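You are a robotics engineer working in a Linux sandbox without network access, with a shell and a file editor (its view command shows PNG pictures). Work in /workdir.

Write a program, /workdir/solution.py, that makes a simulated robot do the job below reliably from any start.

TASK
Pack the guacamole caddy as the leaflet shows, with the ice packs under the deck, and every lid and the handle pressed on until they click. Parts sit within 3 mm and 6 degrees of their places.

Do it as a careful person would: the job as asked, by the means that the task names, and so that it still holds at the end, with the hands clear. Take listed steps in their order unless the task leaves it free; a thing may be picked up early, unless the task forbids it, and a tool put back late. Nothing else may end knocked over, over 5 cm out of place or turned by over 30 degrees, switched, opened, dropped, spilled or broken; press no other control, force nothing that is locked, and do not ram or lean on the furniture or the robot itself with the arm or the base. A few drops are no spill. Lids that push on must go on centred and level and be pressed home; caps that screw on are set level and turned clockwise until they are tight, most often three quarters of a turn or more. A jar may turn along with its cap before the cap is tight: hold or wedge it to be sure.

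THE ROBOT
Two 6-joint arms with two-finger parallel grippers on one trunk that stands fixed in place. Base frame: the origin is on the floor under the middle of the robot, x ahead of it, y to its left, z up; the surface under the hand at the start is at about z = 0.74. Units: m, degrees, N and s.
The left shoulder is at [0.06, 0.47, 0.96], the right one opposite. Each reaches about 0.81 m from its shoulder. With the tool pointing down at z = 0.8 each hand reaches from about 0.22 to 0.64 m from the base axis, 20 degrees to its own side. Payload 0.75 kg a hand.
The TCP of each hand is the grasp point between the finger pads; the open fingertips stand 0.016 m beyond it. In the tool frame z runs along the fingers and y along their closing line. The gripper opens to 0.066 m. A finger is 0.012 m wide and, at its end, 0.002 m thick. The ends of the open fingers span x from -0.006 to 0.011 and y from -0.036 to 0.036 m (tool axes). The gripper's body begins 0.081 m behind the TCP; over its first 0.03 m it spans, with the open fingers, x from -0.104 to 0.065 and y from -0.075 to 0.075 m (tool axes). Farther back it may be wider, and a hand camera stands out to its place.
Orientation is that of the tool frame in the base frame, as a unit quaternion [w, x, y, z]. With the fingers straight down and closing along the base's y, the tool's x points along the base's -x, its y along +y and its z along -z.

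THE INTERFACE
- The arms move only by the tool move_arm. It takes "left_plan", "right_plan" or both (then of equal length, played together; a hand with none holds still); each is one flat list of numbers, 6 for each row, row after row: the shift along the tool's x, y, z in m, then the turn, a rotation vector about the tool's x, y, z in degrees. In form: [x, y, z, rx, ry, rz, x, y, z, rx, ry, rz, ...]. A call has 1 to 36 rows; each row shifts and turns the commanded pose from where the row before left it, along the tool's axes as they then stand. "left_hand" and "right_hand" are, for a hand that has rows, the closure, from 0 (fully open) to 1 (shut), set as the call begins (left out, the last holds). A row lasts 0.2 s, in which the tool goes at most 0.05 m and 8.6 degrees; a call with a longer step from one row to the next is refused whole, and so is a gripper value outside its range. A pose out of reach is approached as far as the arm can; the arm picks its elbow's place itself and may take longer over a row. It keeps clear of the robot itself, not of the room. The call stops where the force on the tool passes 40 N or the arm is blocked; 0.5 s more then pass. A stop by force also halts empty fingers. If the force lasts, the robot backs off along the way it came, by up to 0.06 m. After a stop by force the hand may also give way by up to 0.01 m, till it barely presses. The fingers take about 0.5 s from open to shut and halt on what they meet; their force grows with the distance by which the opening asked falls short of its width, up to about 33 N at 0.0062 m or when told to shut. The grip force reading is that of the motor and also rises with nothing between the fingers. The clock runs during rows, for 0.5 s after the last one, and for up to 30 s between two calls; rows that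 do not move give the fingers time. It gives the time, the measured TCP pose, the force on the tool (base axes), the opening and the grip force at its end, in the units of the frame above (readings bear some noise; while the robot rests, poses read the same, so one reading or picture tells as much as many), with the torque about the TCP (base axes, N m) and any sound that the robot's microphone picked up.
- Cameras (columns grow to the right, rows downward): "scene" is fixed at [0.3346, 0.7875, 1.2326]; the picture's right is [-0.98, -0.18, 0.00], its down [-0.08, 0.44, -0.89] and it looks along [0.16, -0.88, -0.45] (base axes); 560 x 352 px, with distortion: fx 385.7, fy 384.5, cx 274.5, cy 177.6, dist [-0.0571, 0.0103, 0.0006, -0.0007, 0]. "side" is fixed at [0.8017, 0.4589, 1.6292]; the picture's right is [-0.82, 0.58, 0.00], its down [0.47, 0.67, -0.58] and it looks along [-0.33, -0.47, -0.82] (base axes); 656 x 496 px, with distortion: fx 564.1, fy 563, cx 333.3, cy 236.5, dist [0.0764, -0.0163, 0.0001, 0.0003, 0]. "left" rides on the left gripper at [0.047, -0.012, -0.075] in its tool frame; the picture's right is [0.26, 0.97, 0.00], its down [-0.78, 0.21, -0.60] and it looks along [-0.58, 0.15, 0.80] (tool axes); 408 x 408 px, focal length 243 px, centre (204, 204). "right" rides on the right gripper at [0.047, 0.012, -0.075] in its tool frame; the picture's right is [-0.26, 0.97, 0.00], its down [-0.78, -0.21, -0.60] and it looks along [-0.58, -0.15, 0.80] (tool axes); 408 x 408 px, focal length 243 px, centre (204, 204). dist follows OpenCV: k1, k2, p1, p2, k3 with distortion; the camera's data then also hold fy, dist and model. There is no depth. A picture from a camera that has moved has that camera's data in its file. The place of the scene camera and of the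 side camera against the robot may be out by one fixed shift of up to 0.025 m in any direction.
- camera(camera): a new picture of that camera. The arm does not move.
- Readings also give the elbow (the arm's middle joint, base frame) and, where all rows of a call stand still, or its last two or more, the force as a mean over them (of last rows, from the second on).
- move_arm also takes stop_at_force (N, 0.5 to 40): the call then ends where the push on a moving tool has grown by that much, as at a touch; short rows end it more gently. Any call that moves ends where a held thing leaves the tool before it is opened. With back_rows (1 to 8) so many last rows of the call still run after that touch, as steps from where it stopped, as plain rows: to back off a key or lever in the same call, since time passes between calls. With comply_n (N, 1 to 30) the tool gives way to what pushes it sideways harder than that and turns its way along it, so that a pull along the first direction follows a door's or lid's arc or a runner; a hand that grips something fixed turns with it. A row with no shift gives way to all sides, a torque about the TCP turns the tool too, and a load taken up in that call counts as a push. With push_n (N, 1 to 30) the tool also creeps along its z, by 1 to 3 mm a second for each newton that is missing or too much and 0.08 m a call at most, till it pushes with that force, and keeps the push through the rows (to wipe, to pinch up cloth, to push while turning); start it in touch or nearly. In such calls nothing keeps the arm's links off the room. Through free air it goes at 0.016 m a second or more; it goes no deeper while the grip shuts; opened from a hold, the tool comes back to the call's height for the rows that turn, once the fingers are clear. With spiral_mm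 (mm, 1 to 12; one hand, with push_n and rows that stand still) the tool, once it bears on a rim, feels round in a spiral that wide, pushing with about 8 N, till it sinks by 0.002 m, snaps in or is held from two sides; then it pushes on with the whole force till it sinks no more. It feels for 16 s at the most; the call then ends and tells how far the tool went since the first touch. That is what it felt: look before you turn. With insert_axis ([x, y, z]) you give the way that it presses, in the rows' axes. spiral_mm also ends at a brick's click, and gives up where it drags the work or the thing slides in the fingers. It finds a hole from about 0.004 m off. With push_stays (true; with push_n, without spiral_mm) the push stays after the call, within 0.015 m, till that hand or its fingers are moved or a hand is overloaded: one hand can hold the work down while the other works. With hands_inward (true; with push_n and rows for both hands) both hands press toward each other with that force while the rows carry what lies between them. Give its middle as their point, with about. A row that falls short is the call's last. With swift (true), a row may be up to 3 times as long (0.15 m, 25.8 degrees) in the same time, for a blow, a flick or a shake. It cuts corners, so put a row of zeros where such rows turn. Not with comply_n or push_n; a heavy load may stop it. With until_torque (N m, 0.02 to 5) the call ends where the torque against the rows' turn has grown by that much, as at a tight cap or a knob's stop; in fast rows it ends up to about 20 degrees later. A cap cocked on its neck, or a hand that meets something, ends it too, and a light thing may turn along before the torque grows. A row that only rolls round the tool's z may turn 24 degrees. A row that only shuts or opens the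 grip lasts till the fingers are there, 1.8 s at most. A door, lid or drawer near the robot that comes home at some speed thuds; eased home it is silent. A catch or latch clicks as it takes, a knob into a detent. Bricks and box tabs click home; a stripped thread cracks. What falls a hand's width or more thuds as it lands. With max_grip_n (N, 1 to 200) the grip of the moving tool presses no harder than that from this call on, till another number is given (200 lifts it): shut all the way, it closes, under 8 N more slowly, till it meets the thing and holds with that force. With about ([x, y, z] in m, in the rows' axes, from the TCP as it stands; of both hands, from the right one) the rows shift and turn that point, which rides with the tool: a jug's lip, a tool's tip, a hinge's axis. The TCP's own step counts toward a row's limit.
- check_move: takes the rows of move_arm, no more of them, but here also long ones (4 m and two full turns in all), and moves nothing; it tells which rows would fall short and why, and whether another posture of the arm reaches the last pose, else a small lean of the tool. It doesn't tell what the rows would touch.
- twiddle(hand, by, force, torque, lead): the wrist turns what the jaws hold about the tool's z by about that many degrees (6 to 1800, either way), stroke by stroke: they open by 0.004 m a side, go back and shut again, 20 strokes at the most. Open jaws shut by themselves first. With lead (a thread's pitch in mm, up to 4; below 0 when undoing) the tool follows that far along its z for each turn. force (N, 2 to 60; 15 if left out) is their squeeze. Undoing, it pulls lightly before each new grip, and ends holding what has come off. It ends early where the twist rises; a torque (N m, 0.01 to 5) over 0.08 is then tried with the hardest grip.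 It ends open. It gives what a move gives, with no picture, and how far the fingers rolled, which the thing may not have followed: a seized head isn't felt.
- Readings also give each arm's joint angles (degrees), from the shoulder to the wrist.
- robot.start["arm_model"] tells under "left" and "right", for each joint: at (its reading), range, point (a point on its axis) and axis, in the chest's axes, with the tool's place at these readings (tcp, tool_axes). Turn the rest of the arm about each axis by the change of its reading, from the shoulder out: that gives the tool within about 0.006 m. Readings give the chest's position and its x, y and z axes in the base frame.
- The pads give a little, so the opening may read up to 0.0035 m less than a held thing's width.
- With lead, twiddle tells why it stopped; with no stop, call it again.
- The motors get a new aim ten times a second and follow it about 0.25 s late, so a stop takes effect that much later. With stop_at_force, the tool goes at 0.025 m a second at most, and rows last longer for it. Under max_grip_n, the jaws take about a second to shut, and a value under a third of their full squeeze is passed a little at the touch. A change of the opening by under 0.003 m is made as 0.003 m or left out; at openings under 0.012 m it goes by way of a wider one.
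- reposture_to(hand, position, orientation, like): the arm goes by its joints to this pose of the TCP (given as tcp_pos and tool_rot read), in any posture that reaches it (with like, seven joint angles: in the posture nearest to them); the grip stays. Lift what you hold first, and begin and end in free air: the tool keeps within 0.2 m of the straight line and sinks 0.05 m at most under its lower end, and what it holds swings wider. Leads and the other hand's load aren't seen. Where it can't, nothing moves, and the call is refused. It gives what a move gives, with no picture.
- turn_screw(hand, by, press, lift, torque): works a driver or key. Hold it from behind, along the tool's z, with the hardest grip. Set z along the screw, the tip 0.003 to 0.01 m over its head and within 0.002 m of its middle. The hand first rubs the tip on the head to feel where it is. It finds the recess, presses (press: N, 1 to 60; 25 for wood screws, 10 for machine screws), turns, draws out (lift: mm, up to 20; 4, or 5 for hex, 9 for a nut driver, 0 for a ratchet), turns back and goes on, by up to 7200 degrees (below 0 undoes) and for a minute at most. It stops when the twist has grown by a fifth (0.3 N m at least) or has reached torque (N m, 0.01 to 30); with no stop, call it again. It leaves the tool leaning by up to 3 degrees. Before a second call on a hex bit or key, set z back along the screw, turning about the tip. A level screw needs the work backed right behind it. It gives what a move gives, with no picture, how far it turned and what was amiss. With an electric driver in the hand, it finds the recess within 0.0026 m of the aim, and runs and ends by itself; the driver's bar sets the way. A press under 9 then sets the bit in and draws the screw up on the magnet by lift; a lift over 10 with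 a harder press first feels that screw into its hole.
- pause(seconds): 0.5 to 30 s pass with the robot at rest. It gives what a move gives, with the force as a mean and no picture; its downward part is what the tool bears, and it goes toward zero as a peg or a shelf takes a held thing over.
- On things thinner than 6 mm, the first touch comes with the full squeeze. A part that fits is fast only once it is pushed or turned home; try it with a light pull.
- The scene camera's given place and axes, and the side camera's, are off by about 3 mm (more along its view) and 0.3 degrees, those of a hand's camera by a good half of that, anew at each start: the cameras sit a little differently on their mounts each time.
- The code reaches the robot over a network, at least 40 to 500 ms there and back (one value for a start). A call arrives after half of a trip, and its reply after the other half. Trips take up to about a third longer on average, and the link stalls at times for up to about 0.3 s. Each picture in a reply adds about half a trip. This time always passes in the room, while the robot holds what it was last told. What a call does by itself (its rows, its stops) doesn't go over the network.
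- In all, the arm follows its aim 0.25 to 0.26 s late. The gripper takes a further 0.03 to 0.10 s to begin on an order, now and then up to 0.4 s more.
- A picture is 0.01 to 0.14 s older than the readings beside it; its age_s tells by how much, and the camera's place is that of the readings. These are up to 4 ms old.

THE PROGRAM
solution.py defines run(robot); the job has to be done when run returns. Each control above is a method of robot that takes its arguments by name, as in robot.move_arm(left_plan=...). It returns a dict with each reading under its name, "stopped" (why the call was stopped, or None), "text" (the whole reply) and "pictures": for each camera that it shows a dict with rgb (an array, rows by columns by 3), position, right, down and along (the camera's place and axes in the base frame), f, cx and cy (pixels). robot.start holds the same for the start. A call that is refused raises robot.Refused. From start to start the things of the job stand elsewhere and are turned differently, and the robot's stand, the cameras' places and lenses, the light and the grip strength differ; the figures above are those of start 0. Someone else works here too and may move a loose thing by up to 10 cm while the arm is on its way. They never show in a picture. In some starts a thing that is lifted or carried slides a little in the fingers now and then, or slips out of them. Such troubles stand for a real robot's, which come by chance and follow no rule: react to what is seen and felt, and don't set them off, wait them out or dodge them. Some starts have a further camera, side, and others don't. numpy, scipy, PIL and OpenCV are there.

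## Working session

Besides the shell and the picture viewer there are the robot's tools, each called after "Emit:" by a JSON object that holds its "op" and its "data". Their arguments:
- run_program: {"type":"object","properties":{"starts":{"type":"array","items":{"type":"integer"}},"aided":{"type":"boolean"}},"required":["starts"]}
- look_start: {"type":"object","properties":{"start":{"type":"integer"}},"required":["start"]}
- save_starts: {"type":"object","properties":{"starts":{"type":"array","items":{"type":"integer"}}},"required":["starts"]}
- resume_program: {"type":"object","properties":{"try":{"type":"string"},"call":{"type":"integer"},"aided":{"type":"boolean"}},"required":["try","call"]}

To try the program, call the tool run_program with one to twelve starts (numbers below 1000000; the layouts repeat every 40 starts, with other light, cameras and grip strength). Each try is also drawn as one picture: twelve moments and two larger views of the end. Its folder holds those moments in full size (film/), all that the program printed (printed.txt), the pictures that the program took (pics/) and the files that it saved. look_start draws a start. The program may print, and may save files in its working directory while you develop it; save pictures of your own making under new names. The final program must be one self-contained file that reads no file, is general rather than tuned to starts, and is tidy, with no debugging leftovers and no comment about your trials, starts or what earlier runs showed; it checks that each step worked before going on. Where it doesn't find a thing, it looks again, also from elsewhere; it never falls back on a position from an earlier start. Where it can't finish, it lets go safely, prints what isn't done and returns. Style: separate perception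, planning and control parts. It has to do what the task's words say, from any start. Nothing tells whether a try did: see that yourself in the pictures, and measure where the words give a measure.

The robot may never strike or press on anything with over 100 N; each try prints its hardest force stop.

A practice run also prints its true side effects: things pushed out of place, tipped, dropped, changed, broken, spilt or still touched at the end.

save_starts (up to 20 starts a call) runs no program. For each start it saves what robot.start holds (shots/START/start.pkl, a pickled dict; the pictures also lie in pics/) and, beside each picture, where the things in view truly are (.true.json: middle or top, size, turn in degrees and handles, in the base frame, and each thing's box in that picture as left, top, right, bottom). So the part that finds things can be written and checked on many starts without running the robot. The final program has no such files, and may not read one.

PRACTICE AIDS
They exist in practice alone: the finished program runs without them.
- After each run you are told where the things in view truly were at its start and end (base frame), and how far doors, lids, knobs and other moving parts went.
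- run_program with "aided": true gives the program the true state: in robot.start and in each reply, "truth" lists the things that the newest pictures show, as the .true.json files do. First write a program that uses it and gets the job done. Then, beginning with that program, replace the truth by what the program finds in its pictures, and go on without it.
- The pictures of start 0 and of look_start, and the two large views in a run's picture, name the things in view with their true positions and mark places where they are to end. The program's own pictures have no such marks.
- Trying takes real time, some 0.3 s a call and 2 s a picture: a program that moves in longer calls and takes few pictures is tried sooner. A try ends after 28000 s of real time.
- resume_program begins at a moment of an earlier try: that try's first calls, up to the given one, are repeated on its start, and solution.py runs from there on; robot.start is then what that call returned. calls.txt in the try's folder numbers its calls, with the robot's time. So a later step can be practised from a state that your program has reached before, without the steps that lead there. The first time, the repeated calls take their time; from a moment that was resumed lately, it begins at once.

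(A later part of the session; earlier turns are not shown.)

```bash
cd /workdir; cat src/c_vision.py
```

```text
# ======================================================================
# Perception: one picture
# ======================================================================

# Each colour in shade and in light, as logarithms of red over green, blue over green and brightness.
PALETTE = {
    "table": ((0.37, -0.69, 4.2), (0.25, -0.43, 5.0)), "brown": ((0.39, -0.57, 3.7), (0.30, -0.38, 4.45)),
    "black": ((0.20, -0.45, 2.3), (0.25, -0.45, 3.3)), "white": ((0.17, -0.35, 4.2), (0.09, -0.20, 5.3)),
    "teal": ((-0.8, -0.28, 3.2), (-0.48, -0.19, 4.5)), "blue": ((-0.25, 0.00, 4.0), (-0.40, 0.06, 5.0)),
    "lime": ((-0.19, -1.35, 3.9), (-0.15, -0.70, 4.8)), "green": ((-0.42, -0.98, 3.1), (-0.29, -0.85, 4.0)),
    "avocado": ((0.06, -1.35, 3.7), (0.06, -0.70, 4.7)), "yellow": ((0.38, -1.9, 3.5), (0.31, -1.10, 4.6)),
    "orange": ((0.90, -1.50, 3.4), (0.75, -1.00, 4.1)), "red": ((1.20, -0.65, 3.1), (0.85, -0.40, 4.5)),
    "purple": ((0.58, 0.45, 3.5), (0.26, -0.04, 4.9)), "cream": ((0.26, -0.66, 3.9), (0.20, -0.45, 4.8))}
TABLE_HUE = np.array([0.29, -0.53, 4.8])
HUE_SCATTER = np.array([0.05, 0.1, 0.3])
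SHAPE_FLAW = 0.25 * MM

Fit = namedtuple("Fit", "pose info pull count support")


def camera_pose(picture):
    u, _, v = np.linalg.svd(np.stack([picture["right"], picture["down"], picture["along"]], 1))
    return frame(picture["position"], u @ v)


def hues(image):
    return np.log(image + 6) @ np.float32([[1, 0, 1 / 3], [-1, -1, 1 / 3], [0, 1, 1 / 3]])


def colour_cast(picture):
    """The camera's tint, from the bare table in the near part of a picture."""
    near = hues(cv2.blur(picture["rgb"][:130].astype(np.float32), (3, 3))).reshape(-1, 3)
    return np.median(near[near[:, 2] > np.percentile(near[:, 2], 25)], 0) - TABLE_HUE


def classify(hue):
    """A map for each colour of the palette: how likely each pixel has it."""
    scaled = np.float32(hue / HUE_SCATTER).reshape(-1, 3).T.copy()
    odds = []
    for shade, light in np.float32(np.array(list(PALETTE.values())) / HUE_SCATTER):
        offset, span = scaled - shade[:, None], light - shade
        offset -= span[:, None] * np.clip(span @ offset / (span @ span), 0, 1)
        odds.append(1 / np.square(np.square(4 + np.square(offset).sum(0))))
    return dict(zip(PALETTE, (np.array(odds) / sum(odds)).reshape(-1, *hue.shape[:2])))


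def sample(image, pixels, border=cv2.BORDER_CONSTANT):
    if pixels.size == 0:
        return np.zeros(pixels.shape[:-1] + image.shape[2:])
    grid = np.float32(pixels).reshape(-1, pixels.shape[-2], 2)
    return cv2.remap(image, grid, None, cv2.INTER_LINEAR, borderMode=border).reshape(pixels.shape[:-1] + image.shape[2:])


def grown(mask, pixels):
    return cv2.dilate(np.uint8(mask), cv2.getStructuringElement(cv2.MORPH_ELLIPSE, (2 * pixels + 1,) * 2)) > 0


class View:
    """A picture from a hand's camera, with the means to find known shapes in it."""

    def __init__(self, arm, picture):
        self.arm, self.q, self.opening = arm, arm.q, arm.width
        self.focal, self.centre = picture["f"], np.array([picture["cx"], picture["cy"]]) - 0.5
        self.image = cv2.GaussianBlur(picture["rgb"].astype(np.float32), (0, 0), 0.7)
        self.chance = classify(hues(cv2.GaussianBlur(self.image, (0, 0), 0.7)) - arm.cast)
        self.pose = self.free = None
        self.refresh()

    def refresh(self):
        self.pose = self.arm.locate(self.q)[0] @ self.arm.lens
        self.free = np.float32(~grown(self.fingers(self.arm.lens, FINGER, CARRIAGE), 5))
        self.free[:2] = self.free[-2:] = self.free[:, :2] = self.free[:, -2:] = 0

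    def project(self, points, camera=None):
        local = carry(inverse(self.pose if camera is None else camera), points)
        return local[..., :2] / np.maximum(local[..., 2:], 3 * MM) * self.focal + self.centre

    def ground(self, pixel, height):
        ray = self.pose[:3, :3] @ np.r_[(pixel - self.centre) / self.focal, 1]
        return self.pose[:3, 3] + ray * (height - self.pose[2, 3]) / min(ray[2], -1e-3)

    def stencil(self, bodies, camera=None):
        """The pixels within the hull of any of these sets of points."""
        mask = np.zeros(self.image.shape[:2], np.uint8)
        for points in bodies:
            corners = np.int32(np.round(np.clip(self.project(points, camera), -4000, 4000) * 8))
            cv2.fillConvexPoly(mask, cv2.convexHull(corners), 1, shift=3)
        return mask > 0

    def fingers(self, lens, *bodies):
        return self.stencil([jaw(body, self.opening, side) for body in bodies for side in SIDES], lens)

    def silhouette(self, shape, pose):
        return self.stencil([carry(pose, loft.points) for loft in shape.lofts if not loft.hollow])

    def match(self, mark, pose, reach, swing, hidden):
        """Slides a shape by up to reach and turns it by up to swing degrees, to where its colour lies.

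        Gives the pose, the share of it that is in sight, and by how much the colour stands out there."""
        known = self.free * ~hidden
        evidence = (2 * self.chance[mark.lofts[0].colour] - 1) * known
        size = (mark.high - mark.low).max()
        while True:
            middle = carry(pose, (mark.low + mark.high) / 2)
            ticks = np.linspace(-0.9, 0.9, 36) * size
            eye = self.pose[:3, 3]
            across = unit(np.cross(Z, middle - eye))
            plane = middle + ticks[:, None, None] * across + ticks[:, None] * np.cross(across, Z)
            below = plane + unit(plane - eye) * size
            inside = mark.blocks(carry(inverse(pose), eye), carry(inverse(pose), below.reshape(-1, 3))).reshape(36, 36)
            ring = grown(inside, 2) & ~inside
            if inside.sum() < 4:
                return pose, 0, 0
            points = np.r_[plane[inside], plane[ring]]
            weights = np.r_[np.full(inside.sum(), 1 / inside.sum()), np.full(ring.sum(), -0.5 / ring.sum())]
            shifts = np.linspace(-reach, reach, 9)
            shifts = (shifts[:, None, None] * X + shifts[:, None] * Y).reshape(-1, 1, 3)
            yaws = np.linspace(-swing, swing, 1 + 2 * int(np.ceil(max(swing / 15, min(swing, 3)))))
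            trials = np.array([(points - pose[:3, 3]) @ turn(Z, yaw).T + pose[:3, 3] + shifts for yaw in yaws])
            pixels = self.project(trials)
            scores = sample(evidence, pixels) @ weights - 0.02 * np.linalg.norm(shifts[:, 0], axis=1) / size
            best = np.unravel_index(scores.argmax(), scores.shape)
            pose = nudged(pose, np.r_[shifts[best[1], 0], np.radians(yaws[best[0]]) * Z])
            reach, swing = reach / 3, min(swing / 2, 12)
            if reach < 1.5 * MM:
                break
        seen, found = (sample(image, pixels[best]) for image in (known, evidence))
        inner, outer = (found[pick].sum() / max(seen[pick].sum(), 1) for pick in (weights > 0, weights < 0))
        return pose, seen[weights > 0].mean(), min(inner, -outer)

    def outline(self, shape, pose, blockers):
        """Points about four pixels apart on the edges that should show: place, pixel, outward normal, colour."""
        start, end, left, right, crease = shape.lines
        eye = carry(inverse(pose), self.pose[:3, 3])
        front_left, front_right = (((eye - start) * normal).sum(1) > 0 for normal in (left, right))
        rim = front_left != front_right
        lines = np.flatnonzero(rim | crease & front_left & front_right)
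        lengths = np.linalg.norm(unit(start[lines] - eye) - unit(end[lines] - eye), axis=1) * self.focal * 1.15
        total = np.cumsum(lengths)
        marks = np.arange(2, total[-1], 4)
        on = np.searchsorted(total, marks)
        lines, back = lines[on], (total[on] - marks) / lengths[on]
        points = carry(pose, end[lines] + (start - end)[lines] * back[:, None])
        pixels = self.project(points)
        shown = sample(self.free, pixels) > 0.99
        for other, place in [(shape, pose), *blockers]:
            into = inverse(place)
            shown[shown] = ~other.blocks(carry(into, self.pose[:3, 3]), carry(into, points[shown]))
        points, pixels, lines = points[shown], pixels[shown], lines[shown]
        along, outward = (self.project(points + 1e-4 * unit(way[lines]) @ pose[:3, :3].T) - pixels
                          for way in (end - start, left + right))
        normals = unit(along[:, ::-1] * [1, -1])
        normals *= np.where((normals * outward).sum(1) < 0, -1, 1)[:, None]
        return points, pixels, normals, np.where(rim[lines], shape.colours[lines], "")

    def edges(self, pixels, normals, colours, reach):
        """The four best edges across each point of an outline: their offsets and scores."""
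        steps = np.arange(-reach - 2.5, reach + 2.6, 0.5)
        line = pixels[:, None] + normals[:, None] * steps[:, None]
        aside = normals[:, None, ::-1] * [1.2, -1.2]
        profile = sum(sample(self.image, line + k * aside, cv2.BORDER_REPLICATE) for k in (-1, 0, 1)) / 3
        slope, level = (profile[:, 6:-2] - profile[:, 2:-6]) / 2, (profile[:, 6:-2] + profile[:, 2:-6]) / 2
        shading = (slope * unit(level)).sum(-1)
        strength = np.hypot(shading, 2.5 * np.linalg.norm(slope - shading[..., None] * unit(level), axis=-1))
        before, peak, after = strength[:, :-2], strength[:, 1:-1], strength[:, 2:]
        offsets = steps[5:-5] + np.clip(0.25 * (before - after) / np.minimum(before - 2 * peak + after, -1e-6), -.5, .5)
        contrast = peak / (np.linalg.norm(level[:, 1:-1], axis=-1) + 30)
        scores = contrast ** 2 / (contrast ** 2 + 0.03 ** 2) * ((peak >= before) & (peak > after))
        scores *= sample(self.free, line[:, 5:-5])
        for colour in set(colours) & set(PALETTE):
            chance = sample(self.chance[colour], line[colours == colour])
            inner, outer = chance[:, 1:-9], chance[:, 9:-1]
            scores[colours == colour] *= (0.2 + 0.8 * inner) * (1 - 0.6 * outer)
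        best = np.argsort(-scores, 1)[:, :4]
        return np.take_along_axis(offsets, best, 1), np.take_along_axis(scores, best, 1)

    def leverage(self, points, pixels, normals, origin):
        """By how many pixels points of an outline move along their normals for a step of their part."""
        depth = (points - self.pose[:3, 3]) @ self.pose[:3, 2]
        local = np.c_[normals * self.focal, -((pixels - self.centre) * normals).sum(1)] / depth[:, None]
        pull = local @ self.pose[:3, :3].T
        return np.c_[pull, np.cross(points - origin, pull)]

    def fit(self, shape, expected, cov, start, blockers, least=3):
        """Draws a shape from start onto the picture's edges, held back by its expected pose. None if out of sight."""
        step, reach = gap(start, expected), None
        for _ in range(8):
            pose, first, swell = nudged(expected, step), step, 0
            points, pixels, normals, colours = self.outline(shape, pose, blockers)
            if len(points) < 12:
                return None
            lever, rim = self.leverage(points, pixels, normals, pose[:3, 3]), np.float32(colours != "")
            reach = reach or round(float(np.clip(3 * np.sqrt(((lever @ cov) * lever).sum(1).mean()), least, 12)))
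            offsets, scores = self.edges(pixels, normals, colours, reach)
            # From afar only clear edges between the right colours count.
            scores, clutter = (scores * (0.2 + 0.8 * rim[:, None]), 0.3) if reach > 3 else (scores, 0.05)
            flaw = SHAPE_FLAW * np.linalg.norm(lever[:, :3], axis=1, keepdims=True)
            for width in np.geomspace(reach / 2, max(reach / 6, 0.7), 6):
                miss = offsets - (lever @ (step - first))[:, None]
                shares = scores * np.exp(-0.5 * ((miss - swell * rim[:, None]) / np.hypot(width, flaw)) ** 2)
                shares /= shares.sum(1, keepdims=True) + clutter
                trust = min(1 / 5, 40 / len(points)) ** 0.5 / np.hypot(min(width, 1), flaw)
                rows = np.c_[lever, rim] * trust
                info, pull = (rows.T * shares.sum(1)) @ rows, rows.T @ (shares * miss * trust).sum(1)
                # Blur lets a whole outline look a little wider or narrower: that is solved for and set aside.
                link, firmness, widening = info[:6, 6], info[6, 6] + 1 / 0.4 ** 2, pull[6]
                info, pull = info[:6, :6] - np.outer(link, link) / firmness, pull[:6] - link * widening / firmness
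                change = cov @ np.linalg.solve(np.eye(6) + info @ cov, pull + info @ step) - step
                step, swell, pull = step + change, (widening - link @ change) / firmness, pull - info @ change
            if np.abs(lever @ (step - first)).max() < 0.4 * reach:
                if reach == 3:
                    break
                reach = max(reach // 2, 3)
        support, surprise = np.average(shares.sum(1), weights=0.4 + 0.6 * rim), step @ np.linalg.solve(cov, step)
        return Fit(nudged(expected, step), info, pull, len(points), support - max(surprise - 15, 0) / 100)


def fit_lens(views):
    """Where the camera really sits on its hand: shifts it till the open fingertips lie on what stays dark."""
    view, lens = views[0], views[0].arm.mount
    bright = np.sqrt(np.minimum(np.max([v.image.mean(-1) for v in views], 0), 110 * np.exp(view.arm.cast[2])))
    points, normals = [], []
    for side in SIDES:
        corners = jaw(FINGER, view.opening, side)
        pixels = view.project(corners, lens)
        hull = cv2.convexHull(np.float32(pixels), returnPoints=False)[:, 0]
        for a, b in zip(hull, np.roll(hull, -1)):
            tip, other = min(a, b), max(a, b)
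            if tip < 4:
                shares = np.linspace(0.1, 0.9, 6) if other < 4 else np.linspace(0.02, 0.4, 14)
                points.extend(corners[tip] + (corners[other] - corners[tip]) * shares[:, None])
                normals.extend([unit(pixels[b] - pixels[a])[::-1] * [1, -1]] * len(shares))

    def contrast(trial, width):
        across = view.project(points, trial)[:, None] + np.array(normals)[:, None] * np.linspace(-1, 1, 8)[:, None] * width
        return sample(bright, across).sum(0) @ np.repeat([-1, 1], 4)

    for size, width in ((2, 10), (2, 8), (1, 5), (1, 4), (0.5, 3), (0.25, 3), (0.25, 3)):
        trials = [frame(np.multiply(shift, size * MM)) @ lens for shift in product((-1, 0, 1), repeat=3)]
        lens = max(trials, key=lambda trial: contrast(trial, width))
    return lens


class Ground:
    """The table from above, pieced together from pictures: where the board lies, and where it is bare."""

    CELL, CORNER = 4 * MM, np.array([0.1, -1.0, TABLE])
    GRID = CORNER + CELL * np.moveaxis(np.mgrid[:260, :500, :1], 0, -1)[:, :, 0]

    def __init__(self, views):
        seen, brown, table, cream = sum(
            np.array([sample(view.free * chance, view.project(self.GRID))
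                      for chance in (1, view.chance["brown"], view.chance["table"], view.chance["cream"])])
            for view in views)
        self.bare = cv2.blur(np.float32((brown + table + cream) / (seen + 0.1)), (5, 5)) > 0.5
        votes, results = np.float32((brown - table) / (seen + 0.5)), []
        for yaw in np.arange(-8, 8.1, 0.5):
            local = (self.GRID[:131, :251] - self.GRID[65, 125]) @ turn(Z, yaw)
            inside = np.float32((np.abs(local) < SHAPES["board"].high).all(-1))
            _, score, _, (column, row) = cv2.minMaxLoc(cv2.matchTemplate(votes, inside, cv2.TM_CCORR))
            results.append((score, *self.GRID[row + 65, column + 125], yaw))
        self.board = flat(*max(results)[1:])

    def beyond(self, points):
        """How far points lie outside the board's edges, along its two axes."""
        return np.abs(carry(inverse(self.board), points)[..., :2]) - SHAPES["board"].high[:2]

    def cells(self, points):
        return (points - self.CORNER)[..., 1::-1] / self.CELL

    def clearance(self, bodies):
        """A map of how far each place on the table is from the board, from these bodies and from all that isn't bare."""
        free = np.uint8(grown(self.bare, 4) & (self.beyond(self.GRID).max(-1) > 0))
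        for shape, pose in bodies:
            cv2.fillConvexPoly(free, cv2.convexHull(np.int32(np.round(self.cells(carry(pose, shape.points))))), 0)
        return cv2.distanceTransform(free, cv2.DIST_L2, 5) * self.CELL
```

```bash
cd /workdir; cat src/d_scene.py
```

```text
# ======================================================================
# Perception: what is known of the whole scene
# ======================================================================


def spread(shift, lift, tilt, yaw):
    """Standard deviations of a step, from millimetres and degrees."""
    return np.r_[shift * MM, shift * MM, lift * MM, np.radians([tilt, tilt, yaw])]


class Part:
    """A part of the kit. Its pose is kept against its parent: the room (None), a hand or the caddy's base."""

    def __init__(self, kind):
        self.kind, self.shape, self.period = kind, SHAPES[kind], PERIODS.get(kind, 0)
        self.mark = MARKS.get(kind, self.shape)
        self.size = self.shape.high[1]
        self.colour = self.mark.lofts[0].colour
        self.parent = self.local = self.seen_in = None

    @property
    def found(self):
        return self.local is not None

    def world(self):
        return self.local if self.parent is None else self.parent.world() @ self.local


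class Scene:
    """One Kalman filter over the errors of both arms' readings and the poses of all parts."""

    def __init__(self, arms):
        self.arms, self.parts, self.ground = arms, [Part(kind) for kind in KIT], None
        ends = np.cumsum([0] + [len(Arm.SPREAD)] * len(arms) + [6] * len(self.parts))
        self.slots = {body: np.arange(a, b) for body, a, b in zip(arms + self.parts, ends, ends[1:])}
        self.cov = np.diag(np.r_[np.tile(Arm.SPREAD, len(arms)), np.zeros(6 * len(self.parts))] ** 2)
        self.postures = {arm: arm.q for arm in arms}
        self.base = self.of_kind("base")[0]

    def of_kind(self, kind):
        return [part for part in self.parts if part.kind == kind]

    def bodies(self, *without):
        return [(part.shape, part.world()) for part in self.parts if part.found and part not in without]

    def locate(self, body, q=None):
        """The pose of a hand, a part or the room, and how it moves with each entry of the state."""
        motion = np.zeros((6, len(self.cov)))
        if body is None:
            return np.eye(4), motion
        if body in self.arms:
            pose, motion[:, self.slots[body]] = body.locate(body.q if q is None else q)
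            return pose, motion
        above, motion = self.locate(body.parent)
        pose = above @ body.local
        motion = transport(pose[:3, 3] - above[:3, 3]) @ motion
        motion[:, self.slots[body]] += np.kron(np.eye(2), above[:3, :3])
        return pose, motion

    def relate(self, part, body, q=None):
        """The poses of a part and of a body, and how the part moves against the body."""
        (pose, motion), (other, others) = self.locate(part), self.locate(body, q)
        return pose, other, motion - transport(pose[:3, 3] - other[:3, 3]) @ others

    def correct(self, part, body, local, info, pull=0, q=None):
        """Takes in a measurement of a part's pose against a body; info is its inverse covariance."""
        total = np.zeros(len(self.cov))
        for _ in range(2):
            pose, other, motion = self.relate(part, body, q)
            gain = self.cov @ motion.T @ np.linalg.inv(np.eye(6) + info @ motion @ self.cov @ motion.T)
            step = gain @ (pull + info @ (gap(other @ local, pose) + motion @ total)) - total
            total += step
            for arm in self.arms:
                arm.error += step[self.slots[arm]]
            for each in self.parts:
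                if each.found:
                    each.local = nudged(each.local, step[self.slots[each]])
        self.cov -= gain @ info @ motion @ self.cov
        self.cov = (self.cov + self.cov.T) / 2

    def shake(self, body, deviations):
        """Allows that a part has moved against its parent, or a hand against its readings (base axes)."""
        axes = np.eye(3) if body in self.arms else self.locate(body.parent)[0][:3, :3].T
        noise, slots = np.kron(np.eye(2), axes) * deviations, self.slots[body][-6:]
        self.cov[np.ix_(slots, slots)] += noise @ noise.T

    def age(self, arm, q):
        """Lets what was learnt at the last posture fade with the way that the arm has come."""
        keep = np.exp(-np.abs(q - self.postures[arm]).max() / 40 - 0.02)
        slots, self.postures[arm] = self.slots[arm][-6:], q
        arm.error[-6:] *= keep
        self.cov[slots] *= keep
        self.cov[:, slots] *= keep
        self.shake(arm, Arm.SPREAD[-6:] * np.sqrt(1 - keep ** 2))

    def attach(self, part, parent):
        for arm in self.arms:
            self.age(arm, arm.q)
        pose, above, motion = self.relate(part, parent)
        change = np.eye(len(self.cov))
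        change[self.slots[part]] = np.kron(np.eye(2), above[:3, :3].T) @ motion
        self.cov = change @ self.cov @ change.T
        part.parent, part.local = parent, inverse(above) @ pose

    def assume(self, part, pose, deviations):
        """Starts anew on a part: it stands in the room at this pose, or nowhere known."""
        part.parent, part.local = None, pose
        self.cov[self.slots[part]] = self.cov[:, self.slots[part]] = 0
        self.shake(part, deviations)

    def loosen(self, part):
        """Allows that a part has been pushed a little since it was last seen."""
        self.shake(part, spread(3, 0.5 + tilt_of(part.world()) / 8, 0.5 + tilt_of(part.world()) / 4, 3))

    def resting(self, part, x, y, yaw):
        """How a part lies at this place, on the board, on the table or across the edge, and how sure that is."""
        pose, level, unsure = flat(x, y, BOARD, yaw), spread(15, 0.3, 0.2, 15), spread(15, 5, 9, 15)
        if part.kind == "deck":
            return flat(x, y, BOARD + 4 * MM, yaw), spread(15, 8, 1, 15)
        if self.ground is None or part.kind in ("base", "handle"):
            return pose, level
        beyond = self.ground.beyond(pose[:3, 3])
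        outward, over = self.ground.board[:3, beyond.argmax()], beyond.max()
        outward = outward * np.sign(outward @ (pose - self.ground.board)[:3, 3])
        radius = (part.shape.points[part.shape.points[:, 2] < MM] @ pose[:3, :3].T @ outward).max()
        if over < 0:
            return pose, level if over < -10 * MM else unsure
        if over > radius:
            return flat(x, y, TABLE, yaw), level if over > radius + 10 * MM else unsure
        slope = np.arcsin(min((BOARD - TABLE) / (over + radius), 0.5))
        return nudged(pose, np.r_[-over * np.tan(slope) * Z, np.cross(Z, outward) * slope]), unsure

    def hidden(self, view, part, pose):
        """The pixels that tell nothing of a part there, as others stand before it or have its colour."""
        mask = np.zeros(view.free.shape, bool)
        for other in self.parts:
            if other.found and other is not part:
                nearer = distance(other.world(), view.pose) < distance(pose, view.pose)
                if nearer or other.parent is part or other.colour == part.colour:
                    mask |= view.silhouette(other.shape, other.world())
        return mask

    def measure(self, view, part, start=None):
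        """The best fit of a part to a picture, near where it is expected; None if the picture can't tell."""
        pose, hand, motion = self.relate(part, view.arm, view.q)
        view.pose, cov = hand @ view.arm.lens, motion @ self.cov @ motion.T + 1e-12 * np.eye(6)
        if sample(view.free, view.project(carry(pose, part.shape.hull))).mean() < 0.05:
            return None
        doubt = np.sqrt(cov[0, 0] + cov[1, 1])
        if start is None and doubt * view.focal > 4 * distance(pose, view.pose) and part.parent is None:
            swing = 2.5 * np.degrees(np.sqrt(cov[5, 5])) * (part.period > 0)
            start, share, _ = view.match(part.mark, pose, 2.5 * doubt, swing, self.hidden(view, part, pose))
            if share < 0.4:
                return None
        start, others = pose if start is None else start, self.bodies(part)
        fit = view.fit(part.shape, pose, cov, start, others)
        if fit and fit.support < 0.8:
            again = view.fit(part.shape, pose, cov, fit.pose, others, least=8)
            fit = again if again and again.support > fit.support else fit
        return fit

    def accept(self, view, part, fit):
        self.correct(part, view.arm, view.arm.lens @ inverse(view.pose) @ fit.pose, fit.info, fit.pull, view.q)
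        view.pose, part.seen_in = view.arm.locate(view.q)[0] @ view.arm.lens, view

    def track(self, view, part):
        """Learns from a known part in a picture. False if it should show there and doesn't."""
        fit = self.measure(view, part)
        if fit and fit.support > 0.68:
            self.accept(view, part, fit)
        return not (fit and fit.support < 0.55 and fit.count > 30)

    def recover(self, view, part):
        """Tries again on a part that didn't fit where it was expected, allowing for a greater move."""
        before, first = self.cov, self.measure(view, part)
        for deviations in (spread(4, 4, 6, 6), spread(10, 10, 15, 15)) if first else ():
            self.cov = before.copy()
            self.shake(part, deviations)
            fit = self.measure(view, part)
            if fit and fit.support > 0.75 and fit.support * fit.count > first.support * first.count:
                return self.accept(view, part, fit)
        self.cov = before

    def candidates(self, view, part):
        """Poses at which a part might lie, from patches of its colour that no other part accounts for."""
        middle, patches = (part.mark.low + part.mark.high) / 2, view.chance[part.colour] * view.free > 0.5
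        for other in self.parts:
            if other.found and other is not part and other.colour == part.colour:
                patches &= ~grown(view.silhouette(other.shape, other.world()), 3)
        _, _, stats, centres = cv2.connectedComponentsWithStats(np.uint8(grown(~grown(~patches, 1), 2)))
        width, length = np.sort(part.mark.high - part.mark.low)[1:]
        for index in np.argsort(-stats[1:, 4])[:6] + 1:
            place = view.ground(centres[index], BOARD + middle[2])
            area = width * length * (view.focal / np.linalg.norm(place - view.pose[:3, 3])) ** 2
            if stats[index, 4] < 0.15 * area or not self.within(place):
                continue
            pose = self.resting(part, *place[:2], 0)[0]
            hidden = self.hidden(view, part, pose)
            rough = view.match(part.mark, flat(*pose[:3, 3]), 0.4 * length, min(part.period / 2, 90), hidden)[0]
            for yaw in range(0, max(part.period, 1), 180):
                pose = self.resting(part, *rough[:2, 3], yaw_of(rough) + yaw)[0]
                pose, share, contrast = view.match(part.mark, pose, 0.15 * length, 10 * (part.period > 0), hidden)
                if share > 0.6 and contrast > 0.2 and self.within(pose[:3, 3]):
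                    yield pose

    def within(self, place):
        """Whether a place lies on the work area: the board, and the table before and beside it."""
        if self.ground is None:
            return 0.15 < place[0] < 0.85 and abs(place[1]) < 0.8
        ahead, aside = self.ground.beyond(place)
        return place[0] > 0.15 and (ahead < 0 or place[0] < self.ground.board[0, 3]) and aside < 0.15

    def search(self, view, part):
        """Looks for a part all over a picture. What was known of it stays if it is not found."""
        before, results = (part.parent, part.local, self.cov), []
        for pose in list(self.candidates(view, part)):
            self.cov = before[2].copy()
            self.assume(part, *self.resting(part, *pose[:2, 3], yaw_of(pose)))
            fit = self.measure(view, part, pose)
            if fit and fit.support > 0.72 and not self.crowds(part, fit.pose):
                results.append((fit, part.local, self.cov))
        part.parent, part.local, self.cov = before
        if results:
            fit, part.local, self.cov = max(results, key=lambda result: result[0].support)
            part.parent = None
            self.accept(view, part, fit)
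        return bool(results)

    def crowds(self, part, pose):
        """Whether a part at this pose would share its room with one of its own colour."""
        return any(other.shape.distance(carry(inverse(other.world()) @ pose, part.shape.points)).min() < -3 * MM
                   for other in self.parts if other.found and other is not part and other.colour == part.colour)

    def study(self, view, parts):
        """Updates the scene from a picture: fits the parts that are known, and seeks the rest."""
        for arm in self.arms:
            self.age(arm, view.q if arm is view.arm else arm.q)
        view.refresh()
        amiss = [part for part in parts if part.found and not self.track(view, part)]
        for part in [part for part in parts if not part.found or part in amiss]:
            if not part.found or part.parent is None and not self.track(view, part):
                self.search(view, part)

    def look(self, arm):
        view = View(arm, arm.picture())
        self.study(view, self.parts)
        return view

    def open_with(self, views):
        """Works through the first pictures: the cameras' seats, the big parts, the board, and then all parts."""
        for arm in self.arms:
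            arm.lens = fit_lens([view for view in views if view.arm is arm])
        for view in views:
            self.study(view, self.parts[:2])
        for view in views:
            view.refresh()
        self.ground = Ground(views)
        self.cov *= 4
        for view in views:
            self.study(view, self.parts)
```

```bash
cd /workdir; cat src/e_planning.py
```

```text
# ======================================================================
# Planning
# ======================================================================

# Where the fingers take a part (mm, degrees): the middle of the bite, the way that the hand faces, the width
# between the pads, the height of the fingertips, how far up the pads the bite lies, and the opening to come with.
Grip = namedtuple("Grip", "at heading width floor depth opening")
GRIPS = {
    "base": [Grip((-78.5, y), heading, 3, 42, 7, 26) for y in (-80, -40, 0) for heading in (90, -90)],
    "deck": [Grip(at, heading + flip, width, 1.5, 3, width + 16) for flip in (0, 180) for at, heading, width in
             (((0, -16), 90, 26), ((-36, -52), 0, 26), ((36, -52), 0, 26), ((-36, 32), 0, 50))],
    "ice": [Grip((0, 0), 90, 55, 7.5, 3, 66)],
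    "tub": [Grip((0, 0), 90, 54, 33, 7, 66)],
    "cover": [Grip((0, 0), 90, 13, 12, 6, 36)],
    "lid": [Grip((0, 0), 0, 16, 11.5, 6, 36)],
    "shaker": [Grip((0, 0), 0, 23, 76, 9, 42)],
    "handle": [Grip((0, 0), 90, 22, 124, 11, 44)],
    **{colour: [Grip((0, 0), 0, 50, 33, 8, 66)] for colour in CUP_HOLES},
}
PITCHES = (0, 5, 10, 15, 20, 25, 30, 35, 39, 42, 45)
LEANS = {"handle": (0, 10, -10, 20, -20), "ice": (0, 5, -5), "tub": (0, 5, -5)}
RISE = 70 * MM
# A place for a part: its pose on a carrier, the depth from the first possible touch, and whether it must click.
Seat = namedtuple("Seat", "kind carrier pose depth snaps")
# A way to hold a part: the tool's pose in the part's frame.
Grasp = namedtuple("Grasp", "cost arm grip hold")


def leaflet(scene):
    """The seats in the order of the leaflet's steps."""
    base, deck, tub = (scene.of_kind(kind)[0] for kind in ("base", "deck", "tub"))
    cups = [scene.of_kind(colour)[0] for colour in CUP_HOLES]

    def seat(kind, carrier, at, height, depth, yaw=0, snaps=False):
        return Seat(kind, carrier, flat(at[0] * MM, at[1] * MM, height * MM, yaw), depth * MM, snaps)

    return [*[seat("ice", base, (0, side * ICE_POCKET), 4, 5, 90) for side in SIDES],
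            seat("deck", base, (0, 0), 44, 13),
            seat("tub", deck, TUB_SLOT, -19, 27, 90),
            *[seat(each.kind, deck, CUP_HOLES[each.kind], -18, 26) for each in cups],
            seat("cover", tub, (0, 0), 44, 6, snaps=True),
            *[seat("lid", each, (0, 0), 44, 6, snaps=True) for each in cups],
            seat("shaker", deck, SHAKER_HOLE, -40, 48),
            seat("handle", base, (0, 0), 28, 29, snaps=True)]


def place_of(seat):
    return seat.carrier.world() @ seat.pose if seat.carrier else seat.pose


def lattice(low, high, spacing):
    """Points on the faces of a box (mm)."""
    points = np.array(list(product(*[np.linspace(a, b, int((b - a) / spacing) + 2) for a, b in zip(low, high)])))
    return points[((points == low) | (points == high)).any(1)] * MM


def finger_points():
    rings = [FINGER[:4] + (FINGER[4:] - FINGER[:4]) * share for share in np.linspace(0, 1, 17)]
    return np.concatenate([*rings, *[(ring + ring[[2, 3, 0, 1]]) / 2 for ring in rings], CARRIAGE])


FINGER_POINTS = finger_points()
BODY_POINTS = np.concatenate([
    lattice((-35, -76, -100), (20, 76, -75), 18), lattice((40, -26, -100), (65, 26, -71), 14),
    lattice((-104, -40, -111), (-45, 40, -90), 22), lattice((-120, -40, -145), (-45, 40, -111), 22),
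    lattice((-45, -40, -220), (45, 40, -100), 35)])
BODY_MARGIN = 6 * MM


def holding(grip, pitch, lean):
    rot = pointing(0, grip.heading, pitch, lean)[:3, :3]
    tips = np.concatenate([jaw(FINGER[:4], grip.width * MM, side) for side in SIDES]) @ rot.T
    bite = rot @ (2.8, 0, 16 - grip.depth) * MM
    return frame(np.r_[np.multiply(grip.at, MM) - bite[:2], grip.floor * MM - tips[:, 2].min()], rot)


def likenesses(part):
    """The turns that leave a part as it is."""
    return [flat(0, 0, 0, yaw) for yaw in range(0, 360, part.period or 15)]


class Planner:
    """Chooses grasps, resting places, viewpoints and routes from what the scene holds."""

    def __init__(self, scene):
        self.scene = scene
        self.reserved = []

    @staticmethod
    def room(points, bodies):
        return min([shape.room(carry(inverse(pose), points)).min() for shape, pose in bodies], default=1)

    def hand_room(self, pose, opening, bodies):
        fingers = np.concatenate([jaw(FINGER_POINTS, opening, side) for side in SIDES])
        return min(self.room(carry(pose, fingers), bodies),
                   self.room(carry(pose, BODY_POINTS), [*bodies, (SHAPES["stand"], np.eye(4))]) - BODY_MARGIN)

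    @staticmethod
    def strain(arm, pose, rise):
        """What it costs an arm to work at a pose and that far above it; infinite out of reach."""
        q = arm.joints(pose)
        slack = arm.linkage.slack(q)
        if slack > 0:
            slack = min(slack, arm.linkage.slack(arm.joints(raised(pose, rise))))
        return np.inf if slack <= 0 else abs(q[5]) / 120 + 10 / (slack + 2)

    def best_turn(self, arm, part, pose, hold, opening, bodies, limit=np.inf):
        """The cost of the easiest of a part's likenesses for a hand with this hold, and that likeness."""
        best = np.inf, None
        turns = [(self.strain(arm, pose @ like @ hold, RISE), like) for like in likenesses(part)]
        for cost, like in sorted(turns, key=lambda each: each[0]):
            if cost >= min(best[0], limit):
                break
            room = self.hand_room(pose @ like @ hold, opening, bodies) / MM
            if room > 0 and cost + 10 / (room + 2) < min(best[0], limit):
                best = cost + 10 / (room + 2), like
        return best

    @staticmethod
    def styles(part):
        """The ways to hold a part, each with what it costs to tip the hand and to hold it off its middle."""
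        options = [(pitch / 12 + abs(lean) / 15 + abs(grip.at[0]) / 15, grip, pitch, lean)
                   for grip in GRIPS[part.kind] for pitch in PITCHES for lean in LEANS.get(part.kind, [0])]
        return [(cost, grip, holding(grip, pitch, lean)) for cost, grip, pitch, lean in sorted(options)]

    def grasps(self, part, arms):
        """All the ways in which these arms can take a part where it lies, the easiest first."""
        bodies, found = self.scene.bodies(part), []
        for arm, (cost, grip, hold) in product(arms, self.styles(part)):
            extra, like = self.best_turn(arm, part, part.world(), hold, grip.opening * MM, bodies)
            if like is not None:
                found.append(Grasp(cost + extra, arm, grip, like @ hold))
        return sorted(found, key=lambda grasp: grasp.cost)

    def setting(self, grasp, part, goal, limit=np.inf):
        """The cost of setting a part down at a goal, and the likeness of the goal to aim for."""
        opening = (grasp.grip.width + 2) * MM
        return self.best_turn(grasp.arm, part, goal, grasp.hold, opening, self.scene.bodies(part), limit)

    def transfer(self, part, grasps, goal, limit=np.inf):
        """The best of these grasps for bringing a part to a goal, or None."""
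        best = None
        for grasp in grasps:
            if grasp.cost < limit:
                cost = grasp.cost + self.setting(grasp, part, goal, limit - grasp.cost)[0]
                if cost < limit:
                    best, limit = grasp._replace(cost=cost), cost
        return best

    def spots(self, part):
        """Free places on the bare table, each with the room around it."""
        ground = self.scene.ground
        clearance = ground.clearance(self.scene.bodies(part) + self.reserved)
        step = 0.01 if part.kind == "deck" else 0.03
        places = np.array(list(product(np.arange(0.24, 0.44, step), np.arange(-0.52, 0.3, 0.03), [TABLE])))
        for yaw in range(0, part.period or 1, 15):
            rooms = sample(clearance, ground.cells(places[:, None] + part.shape.hull @ turn(Z, yaw).T)).min(1)
            for place, room in zip(places[rooms > 14 * MM], rooms[rooms > 14 * MM]):
                yield flat(*place, yaw), min(room, 50 * MM)

    def relay(self, part, grasps, arm, goal, bodies):
        """How to put a part down so that an arm can bring it on to a goal among bodies: grasp, spot, onward cost."""
        onward = [Grasp(cost + self.best_turn(arm, part, goal, hold, grip.width * MM, bodies)[0], arm, grip, hold)
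                  for cost, grip, hold in self.styles(part)]
        onward = sorted(onward, key=lambda grasp: grasp.cost)[:8]
        # The middle of the table is kept for what has to pass from one hand to the other.
        passing = all(grasp.arm is not arm for grasp in grasps)
        options = [(40 * max(spot[1, 3] + 0.3, 0) * (not passing) + 0.06 / room + 2 * distance(spot, part.world()), spot)
                   for spot, room in self.spots(part)]
        best = np.inf, None
        for cost, spot in sorted(options, key=lambda option: option[0]):
            if not grasps or cost + grasps[0].cost + onward[0].cost + 2 > best[0]:
                break
            first = self.transfer(part, grasps[:8], spot, best[0] - cost - onward[0].cost)
            second = first and self.transfer(part, onward, spot, best[0] - cost - first.cost)
            if second:
                best = cost + first.cost + second.cost, (first, spot, second.cost)
        return best[1]

    @staticmethod
    def sweep(start, end, count=7):
        step = gap(end, start)
        return [nudged(start, step * share) for share in np.linspace(0, 1, count)]

    def in_the_way(self, base, poses):
        return [part for part in self.scene.parts if part.found and part is not base and part.parent is not base
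                and self.room(carry(part.world(), part.shape.hull), [(base.shape, pose) for pose in poses]) < 14 * MM]

    def stretch(self, arm, pose):
        """How far the arm has to reach out to the farthest seat of a base at this pose."""
        seats = carry(pose, np.array([(*at, 0) for at in (*CUP_HOLES.values(), TUB_SLOT, (0, -ICE_POCKET))]) * MM)
        return np.linalg.norm((seats - arm.linkage.shoulder)[:, :2], axis=1).max()

    def berth(self, arm, base):
        """Where to draw the base so that an arm reaches all its seats: firm on the board, with little to clear."""
        start, options = base.world(), []
        for dx, dy, yaw in product(np.arange(-0.18, 0.01, 0.01), np.arange(-0.08, 0.041, 0.01), range(0, 31, 10)):
            pose = flat(start[0, 3] + dx, start[1, 3] + dy, BOARD, yaw)
            if self.scene.ground.beyond(carry(pose, [(0, SOCKET * MM, 0), (-70 * MM, 0, 0)])).max() < -12 * MM:
                options.append((100 * max(self.stretch(arm, pose) - 0.58, 0) + 5 * np.hypot(dx, dy) - yaw / 30, pose))
        best = np.inf, start, []
        for cost, pose in sorted(options, key=lambda option: option[0]):
            if cost > best[0]:
                break
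            blocking = self.in_the_way(base, self.sweep(start, pose))
            cost += sum(50 if part.kind == "deck" else 2.5 for part in blocking)
            if cost < best[0]:
                best = cost, pose, blocking
        return best[1:]

    def tucked(self, arm, pose):
        """The pose, drawn toward the shoulder as far as it takes to reach it."""
        inward = unit((arm.linkage.shoulder - pose[:3, 3]) * [1, 1, 0])
        for _ in range(20):
            if arm.joints(pose)[2] > arm.linkage.low[2]:
                break
            pose = nudged(pose, np.r_[5 * MM * inward, 0, 0, 0])
        return pose

    def route(self, arm, goal):
        """Poses from the hand to a goal: as low as clears everything, for the hand and for what it holds."""
        start = arm.world()
        held = [part for part in self.scene.parts if part.parent is arm]
        bodies = self.scene.bodies(*held) + [(SHAPES["board"], self.scene.ground.board)]

        def room(pose):
            return min([self.hand_room(pose, arm.width, bodies)]
                       + [self.room(carry(pose @ part.local, part.shape.hull), bodies) for part in held])

        needed = min(15 * MM, room(start) - 2 * MM, room(goal) - 2 * MM)
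        poses = arm.path(start, goal, 0.03)
        if all(room(pose) > needed for pose in poses):
            return poses
        for level in np.arange(max(start[2, 3], goal[2, 3]), 1.12, 0.02):
            over = [self.tucked(arm, raised(pose, level - pose[2, 3])) for pose in (start, goal)]
            poses = arm.path(*over, 0.03)
            if all(room(pose) > 15 * MM for pose in poses):
                break
        return arm.path(start, over[0], 0.02) + over[:1] + poses + over[1:] + arm.path(over[1], goal, 0.02)

    def viewpoint(self, arm, target, others=(), ranges=(0.14, 0.18, 0.22, 0.26, 0.3), heading=None):
        """A pose that shows a point in the free half of the picture, clear of the other hand at its poses."""
        bearing = np.degrees(np.arctan2(*(target - arm.linkage.shoulder)[1::-1]))
        heading, bodies, options = bearing if heading is None else heading, self.scene.bodies(), []
        for reach, pitch, swing in product(ranges, range(10, 56, 15), range(-60, 61, 15)):
            pose = pointing(target, bearing + swing, pitch) @ frame((0.02, 0, -reach))
            options.append((20 * reach + abs(pitch - 25) / 30 + abs(wrap(bearing + swing - heading)) / 20, pose))
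        hand = np.r_[BODY_POINTS, jaw(FINGER_POINTS[::9], WIDEST, 1), jaw(FINGER_POINTS[::9], WIDEST, -1)]
        keep_off = cKDTree(np.concatenate([carry(pose, hand) for pose in others])) if others else None
        for _, pose in sorted(options, key=lambda option: option[0]):
            if (arm.linkage.slack(arm.joints(pose)) > 2 and self.hand_room(pose, WIDEST, bodies) > 25 * MM
                    and (keep_off is None or keep_off.query(carry(pose, hand))[0].min() > 0.06)):
                return pose
        return None

    def round(self, near):
        """Points all over the work area, the nearest first, each with the arm that is to look at it."""
        points = carry(self.scene.ground.board, list(product((-0.27, -0.1, 0.06), np.linspace(-0.44, 0.44, 6), [0.02])))
        return [(min(self.scene.arms, key=lambda arm: np.linalg.norm(point - arm.linkage.shoulder)), point)
                for point in sorted(points, key=lambda point: np.linalg.norm(point - near))]
```

```bash
cd /workdir; cat src/f_arm.py
```

```text
# ======================================================================
# Control: one arm
# ======================================================================


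class Linkage:
    """Kinematics of an arm. Angles are in degrees: waist, shoulder, elbow, forearm, pitch, roll."""

    USED = [0, 1, 3, 4, 5, 6]

    def __init__(self, model, chest):
        point = np.array(model["point"])
        upper, fore = point[3] - point[1], point[5] - point[3]
        self.shoulder = np.array(chest) + point[1]
        self.upper, self.fore = np.linalg.norm(upper), np.linalg.norm(fore)
        self.hand = np.linalg.norm(model["tcp"] - point[5])
        self.bend = np.degrees(np.arctan2(upper[:2] @ unit(fore[:2]), upper[2])) - model["at"][1]
        self.links = (0 * Z, self.upper * turn(Y, self.bend)[:, 2], 0 * Z, self.fore * Z, 0 * Z, self.hand * Z)
        self.low, self.high = (np.array(model["range"])[self.USED] + [8, -8]).T
        self.low[[2, 4]] = self.bend + 20, 15
        pose = frame(np.array(chest) + model["tcp"], np.array(model["tool_axes"]).T)
        axes = self.forward(self.solve(pose))[1][3:].T
        self.signs = np.sign((axes * np.array(model["axis"])[self.USED]).sum(1))

    def forward(self, q):
        """The tool's pose, and how it moves for each radian of each joint."""
        rot, place, axes, points = np.eye(3), self.shoulder, [], []
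        for axis, angle, link in zip((Z, Y, Y, Z, Y, Z), q, self.links):
            axes.append(rot @ axis)
            points.append(place)
            rot = rot @ turn(axis, angle)
            place = place + rot @ link
        return frame(place, rot), np.hstack([np.cross(axes, place - np.array(points)), axes]).T

    def solve(self, pose):
        """The elbow-up angles for a pose; one that is too far gets a straight arm."""
        x, y, z = pose[:3, 3] - self.hand * pose[:3, 2] - self.shoulder
        span = np.clip(np.sqrt(x * x + y * y + z * z), 0.05, self.upper + self.fore - MM)
        bearing, slope = np.degrees([np.arctan2(y, x), np.arctan2(np.hypot(x, y), z)])
        up, down = (np.degrees(np.arccos((a * a + span * span - b * b) / (2 * a * span)))
                    for a, b in ((self.upper, self.fore), (self.fore, self.upper)))
        wrist = (turn(Z, bearing) @ turn(Y, slope + down)).T @ pose[:3, :3]
        hand = np.arctan2(wrist[1, 2], wrist[0, 2]), np.arccos(np.clip(wrist[2, 2], -1, 1)), \
            np.arctan2(wrist[2, 1], -wrist[2, 0])
        return np.array([bearing, slope - up - self.bend, up + down + self.bend, *np.degrees(hand)])

    def slack(self, q):
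        """How many degrees the angles stay off the ends of their useful range."""
        return np.minimum(q - self.low, self.high - q).min(-1)


class Friction:
    """Learns by how many degrees each joint's aim has to lead it before it moves.

    The unknowns are the error of the pose believed to be commanded (6), each joint's bias (6) and half its
    dead band (6), how the shoulder's bias and band grow as it leans out (2), and the weight carried (1)."""

    STIFFNESS = np.array([135, 240, 320, 30, 120, 8.0])
    SCATTER = np.array([0.07, 0.13, 0.18, 0.11, 0.15, 0.14])
    PIVOT = np.array([0.35, 0, 1.0])

    def __init__(self, linkage):
        self.linkage = linkage
        self.state = np.r_[np.zeros(6), 0, -0.6, 0, 0.1, -0.3, 0, 0.12, 0.8, 0.35, 0.08, 0.13, 0.08, -0.7, 0.5, 0]
        self.cov = np.diag(np.r_[spread(3, 4, 0.6, 0.3), 0.1, 0.4, 0.3, 0.25, 0.3, 0.1,
                                 0.04, 0.3, 0.1, 0.04, 0.05, 0.04, 0.3, 0.3, 0] ** 2)

    def terms(self, q, way):
        pose, motion = self.linkage.forward(q)
        lean = np.eye(6)[1] * q[1] / 50
        return np.c_[np.degrees(np.linalg.solve(motion, transport(pose[:3, 3] - self.PIVOT))), np.eye(6),
                     np.diag(way), lean, lean * way, np.degrees(motion[2] / self.STIFFNESS)]

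    def lead(self, q, way, push=0):
        """The lead for joints that move this way, with a push downward of so many newtons on top."""
        terms = self.terms(q, way)
        return terms @ self.state - push * terms[:, -1]

    def doubt(self, entries, deviations):
        self.cov[entries, entries] += np.square(deviations)

    def weigh(self, newtons):
        """Starts anew on the weight carried, from a guess."""
        self.state[-1], self.cov[-1], self.cov[:, -1] = newtons, 0, 0
        self.doubt(-1, 0.6 * newtons)

    def learn(self, q, way, shortfall, aim):
        """Takes in by how much the joints that moved fell short, and gives the commanded pose, corrected."""
        rows = self.terms(q, way)[way != 0]
        expected = rows @ self.cov @ rows.T + np.diag(self.SCATTER[way != 0] ** 2)
        limit = 2.5 * np.sqrt(np.diag(expected))
        gain = self.cov @ rows.T @ np.linalg.inv(expected)
        self.state += gain @ np.clip(shortfall[way != 0], -limit, limit)
        self.cov -= gain @ rows @ self.cov
        aim = nudged(aim, -transport(aim[:3, 3] - self.PIVOT) @ self.state[:6])
        self.state[:6] = 0
        return aim


class Arm:
    """Moves one hand to true poses, making up for the errors of its readings and for friction.

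    error holds what the pictures tell: joint offsets (6), a twist of the hand (6), a shift of the
    arm's foot (3) and a small twist that is only valid near the present posture (6)."""

    SPREAD = np.r_[np.radians([1.5, 1.5, 1.5, 2, 2, 2.5]), [1.5 * MM] * 3, np.radians([0.4] * 3), [2 * MM] * 3,
                   [0.6 * MM] * 3, np.radians([0.15] * 3)]

    def __init__(self, robot, side):
        self.robot, self.side = robot, side
        self.linkage = Linkage(robot.start["arm_model"][side], robot.start["chest position"])
        self.friction = Friction(self.linkage)
        self.error = np.zeros(len(self.SPREAD))
        self.clicks, self.stopped, self.bite, self.peer = 0, None, None, None
        self.read(robot.start)
        hand = self.linkage.forward(self.q)[0]
        self.aim = pointing(hand[:3, 3] + 7 * MM * Z, yaw_of(hand @ frame(rot=turn(Y, 180))))
        self.mount = inverse(hand) @ camera_pose(robot.start["pictures"][side])
        self.lens, self.cast = self.mount, None

    def read(self, reply):
        q = np.array(reply[self.side + "_joint angles"])[Linkage.USED] * self.linkage.signs
        pose, motion = self.linkage.forward(q)
        shift = np.radians(motion[:3])
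        miss = reply[self.side + "_tcp_pos"] - pose[:3, 3]
        self.q = q + shift.T @ np.linalg.solve(shift @ shift.T + 1e-5 * np.eye(3), miss)
        self.width = reply[self.side + "_gripper_width"]
        self.force = np.array(reply[self.side + "_ft_force"])

    def move(self, rows, **options):
        reply = self.robot.move_arm(**{self.side + "_plan": np.ravel(rows).tolist()}, **options)
        self.read(reply)
        self.peer.read(reply)
        self.stopped = reply["stopped"]
        self.clicks += "click" in reply["text"]
        if self.stopped or "out of reach" in reply["text"]:
            self.aim = self.linkage.forward(self.q)[0]
            self.friction.doubt(np.arange(6), spread(5, 8, 1, 0.5))
            return False
        return True

    def picture(self):
        picture = self.robot.camera(camera=self.side)["pictures"][self.side]
        self.q = self.linkage.solve(camera_pose(picture) @ inverse(self.mount))
        if self.cast is None:
            self.cast = colour_cast(picture)
        return picture

    def locate(self, q):
        """The true pose at these readings, and how it moves with each entry of error."""
        pose, motion = self.linkage.forward(q + np.degrees(self.error[:6]))
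        pose = nudged(pose @ nudged(np.eye(4), self.error[6:12]), self.drift())
        return pose, np.hstack([motion, np.kron(np.eye(2), pose[:3, :3]), np.eye(6)[:, :3], np.eye(6)])

    def drift(self):
        return self.error[15:] + np.r_[self.error[12:15], 0, 0, 0]

    def world(self):
        return self.locate(self.q)[0]

    def joints(self, pose):
        pose = nudged(pose, -self.drift()) @ inverse(nudged(np.eye(4), self.error[6:12]))
        return self.linkage.solve(pose) - np.degrees(self.error[:6])

    def path(self, start, end, step):
        """Poses from start to end, about step apart, that turn the way round that the wrist allows."""
        change = self.joints(end) - self.joints(start)
        swing = change[0] - change[5]
        rest = rotvec(start[:3, :3].T @ turn(Z, -swing) @ end[:3, :3])
        wrists = [pose[:3, 3] - self.linkage.hand * pose[:3, 2] for pose in (start, end)]
        length = max(np.linalg.norm(end[:3, 3] - start[:3, 3]), 0.3 * np.linalg.norm(gap(end, start)[3:]),
                     0.3 * np.radians(abs(swing)) * (abs(swing) > 90))
        poses = []
        for t in np.linspace(0, 1, int(length / step) + 2)[1:]:
            rot = turn(Z, swing * t) @ start[:3, :3] @ spin(rest * t)
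            poses.append(frame(wrists[0] + (wrists[1] - wrists[0]) * t + self.linkage.hand * rot[:, 2], rot))
        return poses

    def send(self, aims):
        """Plays a list of joint aims as rows of move_arm; False if they weren't all reached."""
        rows, aim = [], self.aim
        for q in aims:
            step = gap(self.linkage.forward(q)[0], aim)
            count = int(max(np.linalg.norm(step[:3]) / 0.049, np.degrees(np.linalg.norm(step[3:])) / 8.4)) + 1
            for _ in range(count):
                rows.append(np.r_[step[:3] @ aim[:3, :3], np.degrees(step[3:] @ aim[:3, :3])] / count)
                aim = nudged(aim, step / count)
        self.aim = aim
        return all(self.move(chunk) for chunk in np.array_split(rows, (len(rows) + 35) // 36))

    def drive(self, track, touching=False, push=0):
        """Takes the joints along a track, each aim leading by its friction, and then lets them rest."""
        way, held, ways = np.zeros(6), self.q, []
        for q in track:
            moving = np.abs(q - held) > 0.03
            way, held = np.where(moving, np.sign(q - held), way), np.where(moving, q, held)
            ways.append(way)
        aims = [q + self.friction.lead(q, w, push) for q, w in zip([self.q, *track], [ways[0], *ways])]
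        rest = track[-1] + self.friction.lead(track[-1], way * [0.6, 0.5, 0.5, 1, 1, 1])
        self.friction.doubt(np.arange(6, 12), 0.03 + min(0.002 * np.abs(track[-1] - self.q).max(), 0.1))
        if self.send(aims + [aims[-1], rest]):
            short = self.linkage.forward(self.q)[0][2, 3] - self.linkage.forward(track[-1])[0][2, 3]
            if not (push or touching and short > 1.2 * MM):
                self.aim = self.friction.learn(track[-1], way, track[-1] - self.q, self.aim)

    def follow(self, poses, touching=False):
        """Goes through the poses, easing into the last."""
        track = [self.joints(pose) for pose in poses]
        last = track[-1] - ([self.q] + track)[-2]
        if np.abs(last).max() > 1.5:
            track[-1:] = [track[-1] - last * share for share in (0.4, 0.1, 0)]
        self.drive(track, touching)

    def glide(self, goal, step=0.02):
        self.follow(self.path(self.world(), goal, step))

    def trim(self, goal, focus, size, touching=False, push=0):
        """A short move that brings something of this size, at a point in the tool's frame, to where it is at the goal.

        As each joint that moves adds an error of its own, only those are used that do more good than harm."""
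        pose, motion = self.locate(self.q)
        weigh = transport(pose[:3, :3] @ focus) * np.array([1, 1, 0.5, size, size, size])[:, None]
        effect, wanted = weigh @ np.radians(motion[:, :6]), weigh @ gap(goal, pose)
        noise, options = np.square(0.6 * Friction.SCATTER * effect).sum(0), []
        for used in product((0, 1), repeat=6):
            change = np.linalg.lstsq(effect * used, wanted, rcond=None)[0]
            options.append((np.square(effect @ change - wanted).sum() + noise @ used, change))
        change = min(options, key=lambda option: option[0])[1]
        count = int(distance(goal, pose) / (6 * MM)) + 1
        self.drive([self.q + change * (k + 1) / count for k in range(count)], touching, push)

    def press(self, newtons, point):
        """Pushes straight down through a point of the base frame for a moment, then lets off."""
        pose, motion = self.locate(self.q)
        torque = -(transport(point - pose[:3, 3]) @ motion[:, :6])[2]
        touch = self.q + self.friction.lead(self.q, np.clip(torque / 0.03, -1, 1))
        aims = [touch + np.degrees(torque * newtons * share / Friction.STIFFNESS)
                for share in (0, 0.25, 0.5, 0.75, 1, 1, 1, 0.5)]
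        self.send(aims + [self.q + self.friction.lead(self.q, np.zeros(6))])

    def jaws(self, opening, squeeze=200):
        closure = float(np.clip(1 - opening / WIDEST, 0, 1))
        self.move(np.zeros(6), max_grip_n=squeeze, **{self.side + "_hand": closure})
```

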